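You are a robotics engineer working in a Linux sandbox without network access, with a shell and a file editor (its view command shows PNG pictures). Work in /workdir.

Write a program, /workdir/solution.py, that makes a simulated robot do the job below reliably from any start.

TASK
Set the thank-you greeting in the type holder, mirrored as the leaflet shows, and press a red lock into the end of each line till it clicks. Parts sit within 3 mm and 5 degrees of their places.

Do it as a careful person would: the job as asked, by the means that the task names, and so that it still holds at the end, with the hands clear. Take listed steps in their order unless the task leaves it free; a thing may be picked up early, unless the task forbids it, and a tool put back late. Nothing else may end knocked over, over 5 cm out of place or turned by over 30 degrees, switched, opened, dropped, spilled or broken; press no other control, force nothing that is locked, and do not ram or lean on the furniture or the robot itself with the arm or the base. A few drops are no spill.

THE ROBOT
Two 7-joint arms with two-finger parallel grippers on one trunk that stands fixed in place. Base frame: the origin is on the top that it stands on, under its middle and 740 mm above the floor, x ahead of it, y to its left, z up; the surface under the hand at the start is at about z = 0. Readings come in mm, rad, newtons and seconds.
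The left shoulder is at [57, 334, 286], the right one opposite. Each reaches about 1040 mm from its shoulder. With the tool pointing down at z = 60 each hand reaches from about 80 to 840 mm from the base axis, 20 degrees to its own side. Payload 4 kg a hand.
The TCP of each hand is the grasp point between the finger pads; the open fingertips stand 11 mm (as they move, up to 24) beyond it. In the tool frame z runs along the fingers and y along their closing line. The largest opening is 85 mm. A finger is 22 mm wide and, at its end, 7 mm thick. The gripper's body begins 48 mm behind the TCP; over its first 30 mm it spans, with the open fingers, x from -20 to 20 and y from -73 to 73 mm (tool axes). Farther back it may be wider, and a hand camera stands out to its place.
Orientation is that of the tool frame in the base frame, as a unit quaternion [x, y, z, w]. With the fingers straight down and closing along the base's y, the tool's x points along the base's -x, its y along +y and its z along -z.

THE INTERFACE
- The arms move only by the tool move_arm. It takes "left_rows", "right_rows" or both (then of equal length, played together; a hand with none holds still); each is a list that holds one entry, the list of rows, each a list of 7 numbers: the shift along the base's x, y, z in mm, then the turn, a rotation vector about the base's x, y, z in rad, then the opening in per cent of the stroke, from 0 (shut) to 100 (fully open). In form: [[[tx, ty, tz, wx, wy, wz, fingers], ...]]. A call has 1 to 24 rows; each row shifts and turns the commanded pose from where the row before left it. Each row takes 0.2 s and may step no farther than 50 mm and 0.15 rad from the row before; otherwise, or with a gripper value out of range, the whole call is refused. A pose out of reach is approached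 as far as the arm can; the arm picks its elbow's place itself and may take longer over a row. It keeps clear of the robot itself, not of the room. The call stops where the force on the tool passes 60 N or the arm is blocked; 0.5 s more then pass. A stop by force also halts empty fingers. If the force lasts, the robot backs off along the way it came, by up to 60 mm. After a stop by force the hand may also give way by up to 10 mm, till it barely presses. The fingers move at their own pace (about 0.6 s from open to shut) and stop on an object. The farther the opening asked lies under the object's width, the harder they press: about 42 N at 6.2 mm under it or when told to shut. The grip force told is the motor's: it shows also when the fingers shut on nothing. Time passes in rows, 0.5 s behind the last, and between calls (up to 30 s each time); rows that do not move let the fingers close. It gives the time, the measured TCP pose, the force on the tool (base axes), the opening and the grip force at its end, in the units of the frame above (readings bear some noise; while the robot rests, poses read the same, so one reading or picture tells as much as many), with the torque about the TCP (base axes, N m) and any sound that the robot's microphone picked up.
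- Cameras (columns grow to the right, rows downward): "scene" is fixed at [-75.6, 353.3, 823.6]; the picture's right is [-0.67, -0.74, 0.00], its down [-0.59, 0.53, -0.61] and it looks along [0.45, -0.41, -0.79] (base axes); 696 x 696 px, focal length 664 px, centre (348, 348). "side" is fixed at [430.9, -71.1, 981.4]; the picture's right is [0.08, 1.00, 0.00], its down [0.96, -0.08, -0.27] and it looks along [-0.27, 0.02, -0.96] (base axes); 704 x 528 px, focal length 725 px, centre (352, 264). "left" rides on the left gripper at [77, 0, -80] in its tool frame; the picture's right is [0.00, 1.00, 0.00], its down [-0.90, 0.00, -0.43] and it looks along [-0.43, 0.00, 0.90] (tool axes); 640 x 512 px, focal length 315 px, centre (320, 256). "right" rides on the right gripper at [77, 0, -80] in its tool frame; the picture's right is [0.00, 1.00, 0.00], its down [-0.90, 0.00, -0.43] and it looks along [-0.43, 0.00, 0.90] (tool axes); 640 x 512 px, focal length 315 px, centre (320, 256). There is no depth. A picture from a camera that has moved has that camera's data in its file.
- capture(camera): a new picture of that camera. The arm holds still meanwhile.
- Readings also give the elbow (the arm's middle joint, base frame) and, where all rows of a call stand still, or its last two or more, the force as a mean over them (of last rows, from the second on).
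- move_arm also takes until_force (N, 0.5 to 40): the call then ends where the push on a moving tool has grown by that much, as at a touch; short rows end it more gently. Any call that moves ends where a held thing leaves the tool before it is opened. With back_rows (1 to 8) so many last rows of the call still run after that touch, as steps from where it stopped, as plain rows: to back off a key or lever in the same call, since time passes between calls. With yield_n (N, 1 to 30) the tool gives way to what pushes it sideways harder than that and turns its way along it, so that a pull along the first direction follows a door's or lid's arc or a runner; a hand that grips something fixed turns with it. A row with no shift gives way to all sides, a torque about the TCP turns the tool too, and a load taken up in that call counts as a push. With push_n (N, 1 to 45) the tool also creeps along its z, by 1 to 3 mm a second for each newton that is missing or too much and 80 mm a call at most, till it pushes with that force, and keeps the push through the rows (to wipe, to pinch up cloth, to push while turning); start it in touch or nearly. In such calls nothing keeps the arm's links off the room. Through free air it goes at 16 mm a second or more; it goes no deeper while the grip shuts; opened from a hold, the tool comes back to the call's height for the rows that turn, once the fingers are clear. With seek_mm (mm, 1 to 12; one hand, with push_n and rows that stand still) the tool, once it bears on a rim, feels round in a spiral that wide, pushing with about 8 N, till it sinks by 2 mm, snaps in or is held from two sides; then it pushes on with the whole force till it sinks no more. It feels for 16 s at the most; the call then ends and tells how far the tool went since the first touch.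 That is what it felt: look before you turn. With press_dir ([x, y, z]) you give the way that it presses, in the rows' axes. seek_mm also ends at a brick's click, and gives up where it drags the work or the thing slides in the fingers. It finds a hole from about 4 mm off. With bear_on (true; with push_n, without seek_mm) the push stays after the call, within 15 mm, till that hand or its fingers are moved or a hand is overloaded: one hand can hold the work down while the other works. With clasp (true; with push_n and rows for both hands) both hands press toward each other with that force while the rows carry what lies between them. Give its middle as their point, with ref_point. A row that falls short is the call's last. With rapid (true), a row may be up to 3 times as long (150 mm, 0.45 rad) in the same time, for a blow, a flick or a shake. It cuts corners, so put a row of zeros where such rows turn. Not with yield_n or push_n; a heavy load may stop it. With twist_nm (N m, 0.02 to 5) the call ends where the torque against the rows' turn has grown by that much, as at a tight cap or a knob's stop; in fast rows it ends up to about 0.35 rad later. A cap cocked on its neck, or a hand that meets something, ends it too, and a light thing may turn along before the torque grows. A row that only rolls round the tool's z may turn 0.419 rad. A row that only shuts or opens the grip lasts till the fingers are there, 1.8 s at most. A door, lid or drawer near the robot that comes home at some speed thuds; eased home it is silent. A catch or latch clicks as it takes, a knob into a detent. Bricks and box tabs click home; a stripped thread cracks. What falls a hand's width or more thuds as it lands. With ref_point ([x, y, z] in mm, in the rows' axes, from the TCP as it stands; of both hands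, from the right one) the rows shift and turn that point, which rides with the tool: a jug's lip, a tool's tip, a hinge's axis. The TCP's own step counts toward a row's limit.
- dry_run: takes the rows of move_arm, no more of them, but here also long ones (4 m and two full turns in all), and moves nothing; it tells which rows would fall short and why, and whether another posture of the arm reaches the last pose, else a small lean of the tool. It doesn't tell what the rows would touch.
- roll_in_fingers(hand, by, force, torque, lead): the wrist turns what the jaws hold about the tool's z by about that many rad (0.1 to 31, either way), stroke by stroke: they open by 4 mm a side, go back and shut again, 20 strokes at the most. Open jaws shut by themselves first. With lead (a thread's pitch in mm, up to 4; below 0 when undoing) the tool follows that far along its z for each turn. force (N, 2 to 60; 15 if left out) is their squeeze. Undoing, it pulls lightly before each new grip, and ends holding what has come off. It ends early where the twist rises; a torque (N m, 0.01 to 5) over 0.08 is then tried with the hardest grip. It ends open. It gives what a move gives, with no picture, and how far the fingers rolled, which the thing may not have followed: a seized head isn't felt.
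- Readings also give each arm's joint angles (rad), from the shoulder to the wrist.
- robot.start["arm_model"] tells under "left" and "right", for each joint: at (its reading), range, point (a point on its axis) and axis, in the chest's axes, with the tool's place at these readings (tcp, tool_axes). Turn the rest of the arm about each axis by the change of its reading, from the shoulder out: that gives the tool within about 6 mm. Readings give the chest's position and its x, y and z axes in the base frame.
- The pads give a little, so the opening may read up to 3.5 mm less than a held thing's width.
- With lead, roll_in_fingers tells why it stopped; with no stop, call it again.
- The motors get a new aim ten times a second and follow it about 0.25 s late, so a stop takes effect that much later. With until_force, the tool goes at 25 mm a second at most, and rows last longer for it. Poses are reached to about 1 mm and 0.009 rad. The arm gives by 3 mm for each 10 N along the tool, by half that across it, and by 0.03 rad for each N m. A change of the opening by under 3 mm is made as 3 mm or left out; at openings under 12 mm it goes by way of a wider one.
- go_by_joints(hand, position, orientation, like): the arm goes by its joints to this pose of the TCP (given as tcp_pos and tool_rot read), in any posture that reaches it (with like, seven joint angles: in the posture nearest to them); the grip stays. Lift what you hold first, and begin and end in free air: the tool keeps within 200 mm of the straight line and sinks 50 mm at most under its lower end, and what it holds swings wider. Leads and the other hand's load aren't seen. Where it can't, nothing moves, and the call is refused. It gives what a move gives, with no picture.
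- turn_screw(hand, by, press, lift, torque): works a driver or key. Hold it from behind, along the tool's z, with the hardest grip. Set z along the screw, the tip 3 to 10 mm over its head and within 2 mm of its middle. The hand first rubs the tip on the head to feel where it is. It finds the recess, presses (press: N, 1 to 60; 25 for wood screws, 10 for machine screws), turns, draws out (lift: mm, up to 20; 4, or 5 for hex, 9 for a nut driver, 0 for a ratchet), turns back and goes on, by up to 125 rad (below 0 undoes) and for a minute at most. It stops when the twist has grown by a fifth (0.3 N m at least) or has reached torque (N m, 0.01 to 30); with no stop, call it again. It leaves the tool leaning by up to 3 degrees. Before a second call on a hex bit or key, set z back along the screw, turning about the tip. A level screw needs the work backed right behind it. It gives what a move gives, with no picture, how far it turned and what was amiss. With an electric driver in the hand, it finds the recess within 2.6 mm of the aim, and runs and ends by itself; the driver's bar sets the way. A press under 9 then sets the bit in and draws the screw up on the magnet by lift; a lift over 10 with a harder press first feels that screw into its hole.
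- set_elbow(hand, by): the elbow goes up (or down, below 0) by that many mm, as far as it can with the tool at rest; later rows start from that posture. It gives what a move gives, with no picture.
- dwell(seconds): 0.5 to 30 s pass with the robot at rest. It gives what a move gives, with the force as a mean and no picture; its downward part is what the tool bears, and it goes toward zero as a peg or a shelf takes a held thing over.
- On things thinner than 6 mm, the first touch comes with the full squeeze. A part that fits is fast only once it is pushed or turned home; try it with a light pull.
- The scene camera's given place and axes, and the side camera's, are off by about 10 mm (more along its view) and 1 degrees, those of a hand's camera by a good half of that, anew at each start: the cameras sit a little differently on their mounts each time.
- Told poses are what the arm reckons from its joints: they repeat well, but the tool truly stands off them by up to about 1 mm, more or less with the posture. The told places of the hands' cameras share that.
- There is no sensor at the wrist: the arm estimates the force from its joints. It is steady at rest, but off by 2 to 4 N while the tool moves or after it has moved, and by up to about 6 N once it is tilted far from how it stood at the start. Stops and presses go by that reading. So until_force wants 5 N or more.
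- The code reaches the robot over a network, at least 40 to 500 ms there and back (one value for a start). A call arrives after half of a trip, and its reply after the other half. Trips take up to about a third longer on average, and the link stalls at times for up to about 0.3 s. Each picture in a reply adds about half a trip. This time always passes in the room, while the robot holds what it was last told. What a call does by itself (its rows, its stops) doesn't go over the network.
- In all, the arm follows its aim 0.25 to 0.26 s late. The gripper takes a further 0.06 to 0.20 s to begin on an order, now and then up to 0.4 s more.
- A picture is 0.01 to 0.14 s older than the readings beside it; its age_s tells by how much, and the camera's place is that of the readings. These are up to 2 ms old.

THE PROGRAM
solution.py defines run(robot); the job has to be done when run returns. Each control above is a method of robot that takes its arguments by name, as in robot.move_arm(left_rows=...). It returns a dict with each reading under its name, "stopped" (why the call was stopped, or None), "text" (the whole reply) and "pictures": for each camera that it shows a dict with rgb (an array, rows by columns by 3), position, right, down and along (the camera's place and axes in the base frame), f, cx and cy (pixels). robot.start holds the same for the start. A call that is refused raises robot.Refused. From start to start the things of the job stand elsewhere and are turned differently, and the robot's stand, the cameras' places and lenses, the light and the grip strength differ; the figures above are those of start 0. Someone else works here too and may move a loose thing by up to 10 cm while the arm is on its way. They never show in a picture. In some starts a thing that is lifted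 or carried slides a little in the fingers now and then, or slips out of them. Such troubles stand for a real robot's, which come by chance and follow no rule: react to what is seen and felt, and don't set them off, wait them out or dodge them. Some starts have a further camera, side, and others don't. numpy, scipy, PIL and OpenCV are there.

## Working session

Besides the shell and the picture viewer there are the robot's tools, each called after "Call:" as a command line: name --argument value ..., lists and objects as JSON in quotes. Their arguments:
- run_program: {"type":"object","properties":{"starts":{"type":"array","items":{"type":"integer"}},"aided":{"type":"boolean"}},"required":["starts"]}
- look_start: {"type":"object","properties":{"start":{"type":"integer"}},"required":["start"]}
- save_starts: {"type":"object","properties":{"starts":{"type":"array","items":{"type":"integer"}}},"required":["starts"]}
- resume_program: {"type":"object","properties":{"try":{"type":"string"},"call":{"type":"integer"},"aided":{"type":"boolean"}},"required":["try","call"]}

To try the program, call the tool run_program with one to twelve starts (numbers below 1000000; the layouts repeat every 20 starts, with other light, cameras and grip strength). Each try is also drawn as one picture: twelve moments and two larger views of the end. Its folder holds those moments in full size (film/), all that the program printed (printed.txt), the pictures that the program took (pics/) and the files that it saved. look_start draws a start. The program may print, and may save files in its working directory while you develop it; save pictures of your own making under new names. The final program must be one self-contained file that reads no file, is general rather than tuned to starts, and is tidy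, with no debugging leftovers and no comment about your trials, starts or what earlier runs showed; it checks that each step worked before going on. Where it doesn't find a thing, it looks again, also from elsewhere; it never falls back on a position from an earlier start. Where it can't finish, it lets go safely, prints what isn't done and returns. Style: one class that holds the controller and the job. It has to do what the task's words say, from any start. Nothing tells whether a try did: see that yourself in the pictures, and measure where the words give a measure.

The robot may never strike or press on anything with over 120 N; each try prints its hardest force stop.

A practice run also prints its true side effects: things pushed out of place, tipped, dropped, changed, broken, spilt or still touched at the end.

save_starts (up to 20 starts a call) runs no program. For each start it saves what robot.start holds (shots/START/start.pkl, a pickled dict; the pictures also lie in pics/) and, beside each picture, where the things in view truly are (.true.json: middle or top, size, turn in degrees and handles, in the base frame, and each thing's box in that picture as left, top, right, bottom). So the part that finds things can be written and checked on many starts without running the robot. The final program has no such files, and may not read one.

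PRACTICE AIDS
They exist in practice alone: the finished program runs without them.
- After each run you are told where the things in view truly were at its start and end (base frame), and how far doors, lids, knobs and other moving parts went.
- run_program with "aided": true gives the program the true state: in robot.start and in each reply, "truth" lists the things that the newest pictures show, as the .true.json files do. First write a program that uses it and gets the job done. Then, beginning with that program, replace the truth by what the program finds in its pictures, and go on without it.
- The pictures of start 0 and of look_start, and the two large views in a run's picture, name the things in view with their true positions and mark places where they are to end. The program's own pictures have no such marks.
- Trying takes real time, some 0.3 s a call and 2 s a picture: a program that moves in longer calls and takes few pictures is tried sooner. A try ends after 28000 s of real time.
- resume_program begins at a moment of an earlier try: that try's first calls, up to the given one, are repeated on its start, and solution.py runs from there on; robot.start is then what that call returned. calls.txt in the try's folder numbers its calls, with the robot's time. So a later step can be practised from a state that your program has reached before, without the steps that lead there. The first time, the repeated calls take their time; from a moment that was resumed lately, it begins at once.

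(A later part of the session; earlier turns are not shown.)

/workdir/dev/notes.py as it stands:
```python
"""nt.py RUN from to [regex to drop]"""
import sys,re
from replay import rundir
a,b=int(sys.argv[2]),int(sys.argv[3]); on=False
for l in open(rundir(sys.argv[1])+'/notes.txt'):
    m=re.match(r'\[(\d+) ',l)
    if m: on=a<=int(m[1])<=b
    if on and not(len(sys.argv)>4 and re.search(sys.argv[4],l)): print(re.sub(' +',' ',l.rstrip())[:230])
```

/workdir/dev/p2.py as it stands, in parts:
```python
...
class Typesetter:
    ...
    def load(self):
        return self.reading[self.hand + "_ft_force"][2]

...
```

View /workdir/pics/x.png

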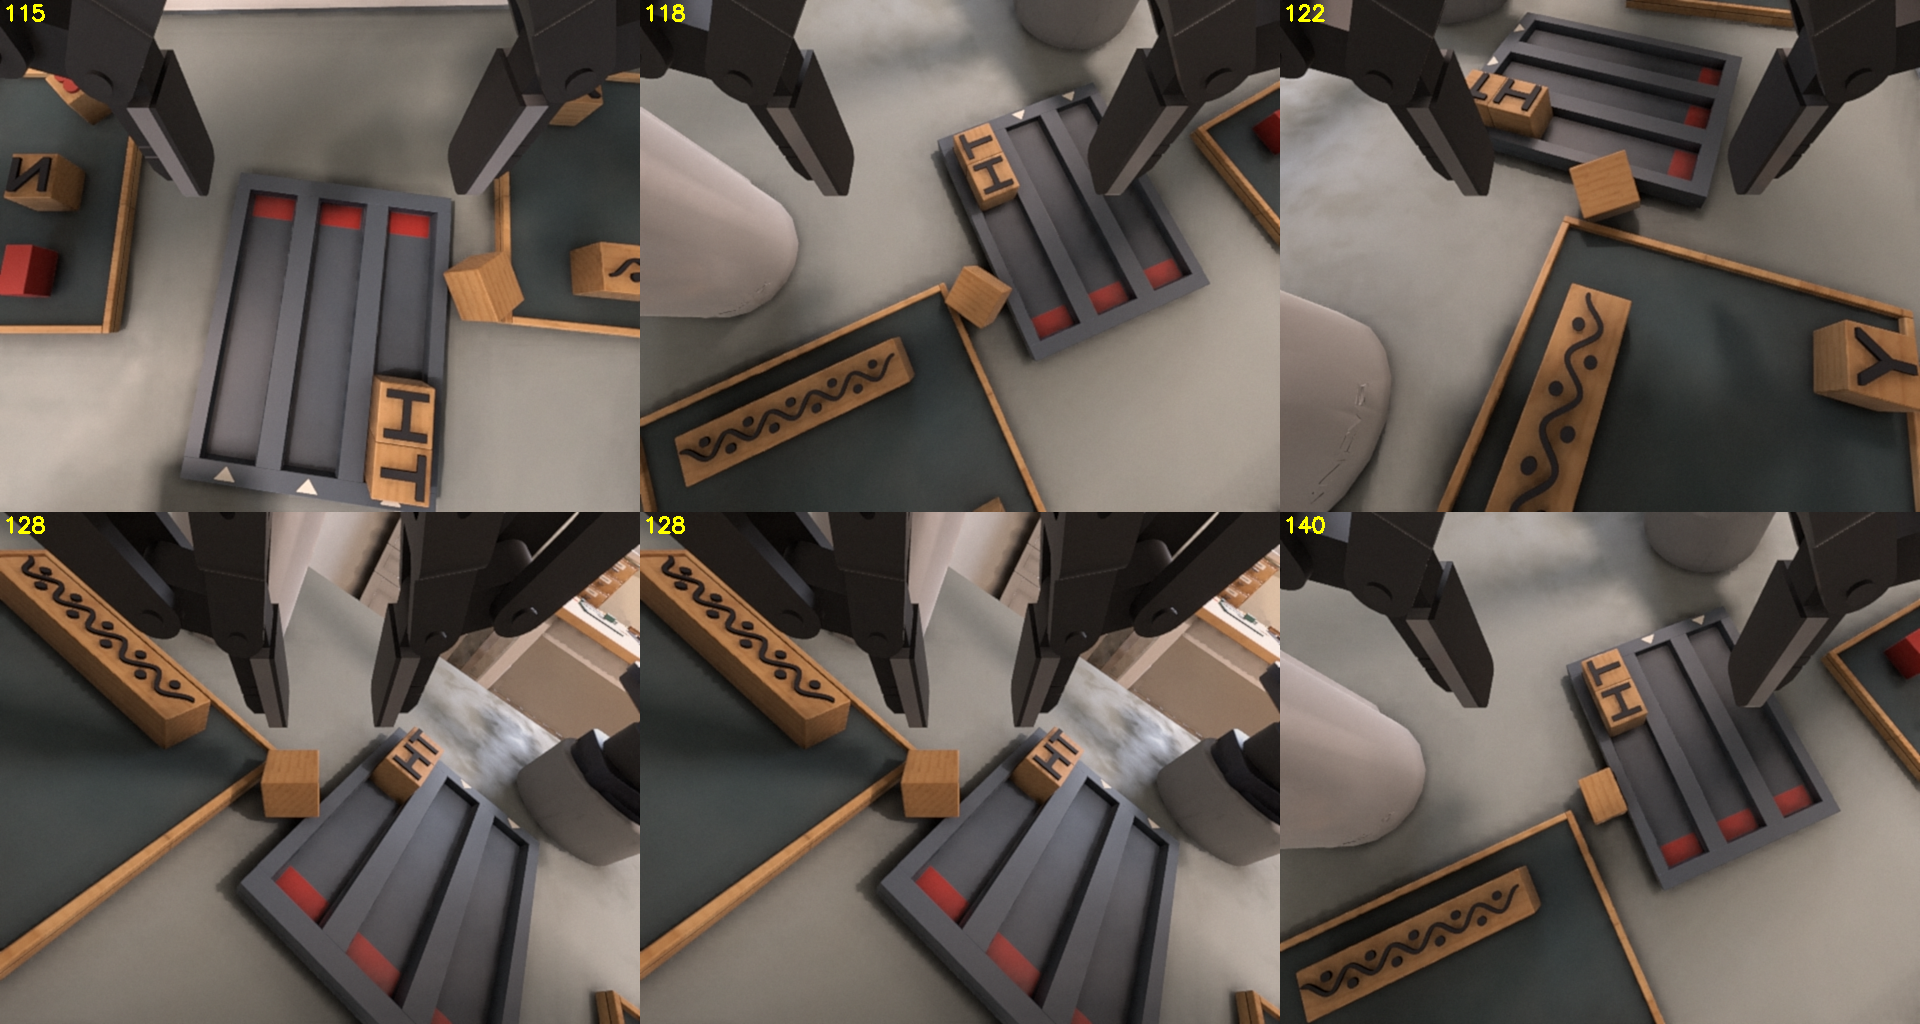

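```bash
cd /workdir; for r in 1 2 3 4; do echo == $r; grep "PLAN lock\|PRINT" runs/012_start$r/notes.txt | cut -c1-190; done
```

```text
== 1
[318 578s] PLAN lock right lock (190.4 238.4 13.0 y145.4 t90.0) -> (200.0 239.7 16.0 y90.0 t0.0) pitch -30 cost 100 [43, 47, 64] [-25, -69, -5]
[340 619s] PLAN lock right lock (200.1 240.7 15.3 y90.1 t0.3) -> slot pitch 0 cost 27 [0, 52, -14] [0, 27, -133]
[374 662s] PLAN lock right lock (140.7 95.1 6.9 y41.1 t90.0) -> (200.0 159.7 13.0 y60.0 t90.0) pitch 0 cost 0 [0, 31, 38] [0, 42, 14]
[387 684s] PLAN lock right lock (200.0 160.3 11.5 y60.5 t90.0) -> (220.0 159.7 13.0 y60.0 t90.0) pitch 0 cost 0 [1, 42, 13] [0, 43, 12]
[399 697s] PLAN lock right lock (219.9 159.4 11.5 y60.0 t90.1) -> (240.0 159.7 13.0 y60.0 t90.0) pitch 0 cost 0 [0, 42, 12] [0, 43, 10]
[411 708s] PLAN lock right lock (240.6 160.0 11.6 y60.0 t90.2) -> (260.0 179.7 13.0 y60.0 t90.0) pitch 0 cost 0 [0, 44, 10] [0, 48, 8]
[423 720s] PLAN lock right lock (259.6 180.3 11.7 y60.1 t90.2) -> (260.0 159.7 13.0 y60.0 t90.0) pitch 0 cost 0 [0, 46, 9] [0, 44, 8]
[435 732s] PLAN lock right lock (260.2 159.7 12.0 y60.1 t89.8) -> (260.0 159.7 16.0 y90.0 t0.0) pitch -30 cost 131 [23, -14, 167] [-40, -72, -12]
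[450 761s] PRINT Trying again: something is in the way under the lock.
[455 766s] PRINT Trying again: something is in the way under the lock.
[460 771s] PRINT Trying again: something is in the way under the lock.
[477 795s] PLAN lock right lock (219.6 180.1 17.9 y89.9 t0.5) -> slot pitch 0 cost 21 [0, 46, -17] [0, 30, -129]
[507 837s] PLAN lock right lock (290.1 329.6 7.1 y-96.1 t90.0) -> (260.0 259.7 13.0 y-120.0 t90.0) pitch 0 cost 15 [0, 76, -13] [0, 59, 11]
[521 858s] PLAN lock right lock (260.2 259.7 11.1 y-119.7 t89.8) -> (240.0 259.7 13.0 y-120.0 t90.0) pitch 0 cost 0 [0, 58, 11] [0, 57, 13]
[533 871s] PLAN lock right lock (240.3 260.6 11.3 y-120.2 t90.0) -> (220.0 259.7 13.0 y-120.0 t90.0) pitch 0 cost 0 [0, 58, 13] [0, 57, 15]
[545 882s] PLAN lock left lock (219.7 260.9 12.0 y-119.9 t89.8) -> (280.0 179.7 16.0 y90.0 t0.0) pitch -30 cost 176 [-44, 29, 2] [-71, 51, -156]
[567 919s] PLAN lock left lock (279.2 179.4 17.9 y-90.0 t0.1) -> slot pitch 0 cost 19 [0, 13, 57] [0, 26, 128]
[606 989s] PRINT The greeting is set and locked.
== 2
[65 174s] PRINT Trying again: the H is not where it was.
[290 562s] PLAN lock right lock (249.9 244.1 13.1 y-84.0 t90.0) -> (280.0 205.1 13.0 y-60.0 t90.0) pitch 0 cost 0 [0, 55, -24] [0, 51, -52]
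[303 587s] PLAN lock right lock (280.6 205.6 13.2 y-60.0 t90.1) -> (280.0 205.1 16.0 y90.0 t0.0) pitch -30 cost 121 [-19, 93, -38] [-40, -65, -5]
[324 618s] PLAN lock right lock (280.1 205.6 15.5 y-90.2 t0.5) -> slot pitch 0 cost 21 [0, 52, -22] [0, 22, -108]
[354 659s] PLAN lock right lock (224.8 203.2 12.9 y84.1 t90.0) -> (260.0 205.1 13.0 y90.0 t90.0) pitch 0 cost 0 [0, 48, -11] [0, 50, -20]
[367 679s] PLAN lock right lock (164.1 80.3 6.6 y26.2 t89.9) -> (260.0 105.1 13.0 y30.0 t90.0) pitch 0 cost 0 [0, 30, 50] [0, 38, 35]
[379 697s] PLAN lock right lock (260.3 205.4 11.9 y89.8 t89.7) -> (260.0 185.1 13.0 y90.0 t90.0) pitch 0 cost 0 [0, 51, -20] [0, 48, -21]
[391 712s] PLAN lock right lock (259.5 105.3 11.8 y30.0 t90.0) -> (280.0 105.1 13.0 y30.0 t90.0) pitch 0 cost 0 [0, 38, 35] [0, 40, 33]
[403 728s] PLAN lock right lock (259.8 185.3 11.8 y90.3 t90.2) -> (280.0 185.1 13.0 y90.0 t90.0) pitch 0 cost 0 [0, 47, -22] [0, 48, -23]
[415 744s] PLAN lock right lock (280.1 105.1 11.9 y30.2 t90.0) -> (260.0 125.1 13.0 y30.0 t90.0) pitch 0 cost 0 [0, 39, 33] [0, 40, 36]
[427 760s] PLAN lock right lock (260.0 125.4 12.2 y30.0 t90.1) -> (260.0 125.1 16.0 y90.0 t0.0) pitch -30 cost 107 [85, -23, 143] [-44, -75, -17]
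[436 773s] PRINT Trying again: the hand did not get where it was sent.
[438 774s] PRINT Trying again: the hand did not get where it was sent.
[439 774s] PRINT Trying again: the hand did not get where it was sent.
[440 774s] PRINT Trying again: the hand did not get where it was sent.
[441 774s] PRINT Trying again: the hand did not get where it was sent.
[442 774s] PRINT Trying again: the hand did not get where it was sent.
[443 774s] PRINT Trying again: the hand did not get where it was sent.
[444 774s] PRINT Trying again: the hand did not get where it was sent.
[444 774s] PRINT Giving up: advance failed 8 times.
[452 793s] PRINT Not done: lock, lock.
== 3
[111 262s] PRINT Trying again: the A slipped out of the fingers.
[134 335s] PRINT Trying again: the fingers missed the A.
[157 405s] PRINT Trying again: the hand did not get where it was sent.
[158 405s] PRINT Trying again: the hand did not get where it was sent.
[159 405s] PRINT Trying again: the hand did not get where it was sent.
[160 405s] PRINT Trying again: the hand did not get where it was sent.
[396 843s] PLAN lock left lock (182.8 48.2 16.1 y89.9 t0.1) -> slot pitch 0 cost 49 [0, 18, 23] [0, 44, -65]
[432 905s] PLAN lock left lock (182.8 110.3 16.1 y89.5 t0.1) -> slot pitch 0 cost 29 [0, 11, 29] [0, 39, -63]
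[461 950s] PLAN lock right lock (190.6 184.3 13.1 y-16.9 t90.0) -> (240.0 150.7 13.0 y-0.0 t90.0) pitch 0 cost 30 [0, 44, 93] [0, 42, 69]
[482 987s] PLAN lock right lock (239.8 151.8 12.0 y0.2 t90.1) -> (220.0 150.7 16.0 y120.0 t0.0) pitch -30 cost 110 [-48, 42, -52] [-85, -60, 4]
[501 1022s] PLAN lock right lock (220.4 152.0 15.2 y120.0 t0.2) -> slot pitch 0 cost 18 [0, 41, -49] [0, 17, -117]
[542 1092s] PRINT The greeting is set and locked.
== 4
[93 206s] PRINT Trying again: the A is not where it was.
[299 552s] PLAN lock right lock (182.9 97.9 15.9 y90.0 t0.2) -> slot pitch 0 cost 18 [0, 34, -16] [0, 14, 74]
[326 594s] PLAN lock right lock (182.8 159.7 15.7 y90.0 t0.1) -> slot pitch -12 cost 58 [-3, 61, -11] [30, 20, 27]
[358 643s] PLAN lock right lock (181.9 200.9 12.8 y-52.0 t90.0) -> (260.0 204.6 13.0 y-60.0 t90.0) pitch 0 cost 30 [0, 46, 129] [0, 50, 129]
[379 677s] PLAN lock right lock (260.0 204.8 12.1 y-60.0 t90.2) -> (260.0 204.6 16.0 y90.0 t0.0) pitch -30 cost 133 [-19, 92, -36] [-36, -67, -6]
[400 714s] PLAN lock left lock (258.7 204.6 14.9 y-89.7 t0.4) -> slot pitch -12 cost 94 [24, 23, 23] [-19, 40, -70]
[444 794s] PRINT The greeting is set and locked.
```

```bash
cd /workdir; python3 dev/notes.py 12.2 58 72 "fingers|lower" | cut -c1-200; echo; python3 dev/notes.py 12.4 88 100 "fingers|lower" | cut -c1-200; grep -n "lock" runs/012_start1/notes.txt | head -8 | cut -c1-160;  grep -n "lock" runs/012_start2/notes.txt | head -8 | cut -c1-160; python3 - <<'E'
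import sys; sys.path.insert(0,'dev'); sys.path.insert(0,'.')
import json,glob
for s in (1,2):
    for f in glob.glob(f'shots/{s}/pics/*scene.true.json'):
        T=json.load(open(f)); T=T['things'] if isinstance(T,dict) else T
        print(s,[(t['name'],t['centre']) for t in T if 'lock' in t['name']])
E
```

```text
[62 164s] holder True holder(223.0 -42.0 -0.1 y2.0 t0.1) s0.79 o0.90 l0.00
[62 164s] confirm T (282.3 1.3 15.9 y2.1 t0.4)
[62 164s] -> T(282.3 1.2 16.1 y2.3 t0.1) s0.89 o0.88 l0.82 T(278.3 0.7 23.1 y2.6 t0.0) s0.45 o0.55 l0.76 H [60.71, 41.08, 16.37, 0.03, -0.15, 0.29]
[62 164s] PLAN H right H (279.7 -206.9 16.3 y-7.0 t0.1) -> slot pitch 0 cost 26 [0, 11, 37] [0, 27, 57]
[65 174s] confirm H (279.7 -206.9 16.3 y-7.0 t0.1)
[65 174s] last H(281.0 -207.1 16.3 y-5.9 t0.0) s0.00 o0.00 l0.00
[65 174s] survey right
 H(342.0 -206.4 16.4 y171.1 t0.1) s0.78 o0.84 l0.97
 heart(337.4 -279.7 16.4 y-89.7 t0.1) s0.82 o0.84 l0.94
 Y(283.3 -274.8 16.3 y115.8 t0.1) s0.83 o0.86 l0.90
 border(232.1 -246.9 16.4 y94.9 t0.1) s0.92 o0.89 l0.87
 A(335.5 -329.7 16.5 y81.0 t0.0) s0.75 o0.77 l0.87
[65 174s] PRINT Trying again: the H is not where it was.
[69 188s] holder True holder(222.6 -41.7 0.1 y2.0 t0.1) s0.80 o0.88 l0.00
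[69 188s] last T(281.9 1.4 16.3 y2.4 t0.0) s0.85 o0.82 l0.96 T(279.9 -0.6 23.3 y2.6 t0.1) s0.50 o0.56 l0.88
[69 188s] survey right
 heart(294.1 82.0 16.3 y25.2 t0.1) s0.86 o0.85 l0.95
 N(241.8 118.0 16.2 y114.8 t0.1) s0.74 o0.77 l0.87
 lock(163.8 80.5 6.9 y25.8 t90.0) s0.82 o0.86 l1.00
[69 188s] inspect ['T'] min 9
[69 188s] PLAN H right H (342.0 -206.4 16.4 y-8.9 t0.1) -> slot pitch 0 cost 15 [0, 18, 33] [0, 27, 57]
[72 200s] confirm H (342.0 -206.4 16.4 y-8.9 t0.1)
[72 200s] -> H(341.8 -206.3 16.4 y-8.8 t0.0) s0.84 o0.87 l0.92 H

[89 192s] holder True holder(173.7 -85.7 -0.1 y9.0 t0.2) s0.80 o0.82 l0.00
[89 192s] confirm H (202.1 -40.0 17.2 y8.8 t0.4)
[89 192s] -> H(201.6 -39.7 16.3 y9.1 t0.0) s0.86 o0.85 l0.95 H(205.7 -39.3 23.1 y8.6 t0.0) s0.55 o0.57 l0.91 H [34.75, 41.06, 16.29, 0.02, 0.19, 0.15]
[89 192s] PLAN A left A (236.6 -325.3 16.3 y-29.6 t0.0) -> slot pitch 0 cost 22 [0, 70, 135] [0, 28, 98]
[93 206s] confirm A (236.6 -325.3 16.3 y-29.6 t0.0)
[93 206s] last A(236.9 -324.5 16.3 y-29.7 t0.0) s0.05 o0.05 l0.00
[93 206s] survey left
 border(183.2 -280.0 16.9 y-89.8 t0.1) s0.92 o0.94 l0.95
 heart(290.6 -263.5 16.3 y76.9 t0.0) s0.80 o0.82 l0.94
 Y(287.4 -217.2 16.3 y-90.1 t0.1) s0.67 o0.77 l0.92
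[93 206s] PRINT Trying again: the A is not where it was.
[97 213s] holder True holder(173.6 -86.2 0.2 y9.0 t0.1) s0.78 o0.87 l0.00
[97 213s] last H(202.0 -40.0 16.5 y8.8 t0.1) s0.89 o0.85 l0.97 T(227.0 -36.4 16.5 y8.5 t0.0) s0.83 o0.80 l0.93
[97 213s] survey left
 N(227.6 77.8 16.4 y92.5 t0.0) s0.69 o0.76 l0.87
[97 213s] inspect ['T', 'H'] min 9
[97 213s] search A
[100 223s] survey left
 border(183.5 -279.4 16.4 y-89.8 t0.1) s0.94 o0.94 l0.93
 Y(287.5 -216.8 16.3 y-89.5 t0.0) s0.91 o0.89 l0.94
 heart(290.8 -262.9 16.3 y77.8 t0.0) s0.81 o0.83 l0.96
 A(263.1 -309.5 16.4 y-29.7 t0.1) s0.73 o0.78 l0.92
[100 223s] PLAN A left A (263.1 -309.5 16.4 y-29.7 t0.1) -> slot pitch 0 cost 21 [0, 68, 137] [0, 28, 98]
17:      lock(190.4 238.1 13.0 y145.7 t90.0) s0.63 o0.70 l1.00 
18:      lock(140.4 94.6 8.0 y-138.8 t100.4) s0.82 o0.84 l1.00 ? 
19:      lock(290.8 331.2 10.0 y83.6 t180.0) s0.58 o0.67 l1.00 ?
189:[268 453s] search lock
193:      lock(140.6 94.8 7.0 y41.5 t90.0) s0.75 o0.72 l1.00
196:      lock(290.4 328.5 7.0 y-96.9 t90.0) s0.61 o0.73 l1.00
197:[276 483s] examine lock [190. 238.  13.]
201:[290 519s]       => lock(190.4 238.4 13.0 y145.4 t90.0) s0.87 o0.86 l1.00 | lock(190.4 238.4 12.9 y145.4 t90.0) s0.87 o0.86 l1.00 up[-1, 0, 0] lean0 lock(19
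17:      lock(249.8 245.0 13.0 y96.6 t90.0) s0.59 o0.76 l1.00 
18:      lock(224.5 203.1 13.0 y84.0 t90.0) s0.74 o0.75 l1.00 
19:      lock(164.4 80.2 7.0 y26.3 t90.0) s0.82 o0.82 l1.00 ?
66:      lock(163.8 80.5 6.9 y25.8 t90.0) s0.82 o0.86 l1.00
208:[263 489s] examine lock [250. 245.  13.]
213:[278 524s]       => lock(249.9 244.1 13.1 y-84.0 t90.0) s0.81 o0.83 l1.00 | lock(249.9 244.1 13.1 y-84.0 t90.3) s0.82 o0.84 l1.00 up[-1, 0, 0] lean1 lock(24
214:[278 524s] examine lock [224. 203.  13.]
218:[284 542s]       => lock(224.8 203.2 12.9 y84.1 t90.0) s0.82 o0.80 l1.00 | lock(224.8 203.1 12.9 y84.1 t89.6) s0.82 o0.81 l1.00 up[-1, 0, 0] lean1 lock(224.
1 [('letter t block', [235.0, 272.0, 18.0]), ('letter h block', [238.0, -204.0, 18.0]), ('letter a block', [276.0, -287.0, 18.0]), ('letter n block', [239.0, 181.0, 18.0]), ('letter k block', [287.0, 272.0, 18.0]), ('heart type block', [287.0, 148.0, 18.0]), ('letter y block', [242.0, -118.0, 18.0]), ('letter o block', [291.0, 222.0, 18.0]), ('letter u block', [188.0, 188.0, 18.0]), ('heart type block', [290.0, -205.0, 18.0]), ('line lock', [291.0, 329.0, 7.0]), ('line lock', [191.0, 238.0, 13.0]), ('line lock', [141.0, 95.0, 7.0])]
2 [('letter t block', [287.0, 212.0, 18.0]), ('letter h block', [279.0, -207.0, 18.0]), ('letter a block', [335.0, -330.0, 18.0]), ('letter n block', [242.0, 117.0, 18.0]), ('letter k block', [224.0, 163.0, 18.0]), ('heart type block', [294.0, 81.0, 18.0]), ('letter y block', [283.0, -275.0, 18.0]), ('letter o block', [337.0, 160.0, 18.0]), ('letter u block', [339.0, 98.0, 18.0]), ('heart type block', [337.0, -280.0, 18.0]), ('line lock', [250.0, 244.0, 13.0]), ('line lock', [225.0, 203.0, 13.0]), ('line lock', [164.0, 80.0, 7.0])]
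```

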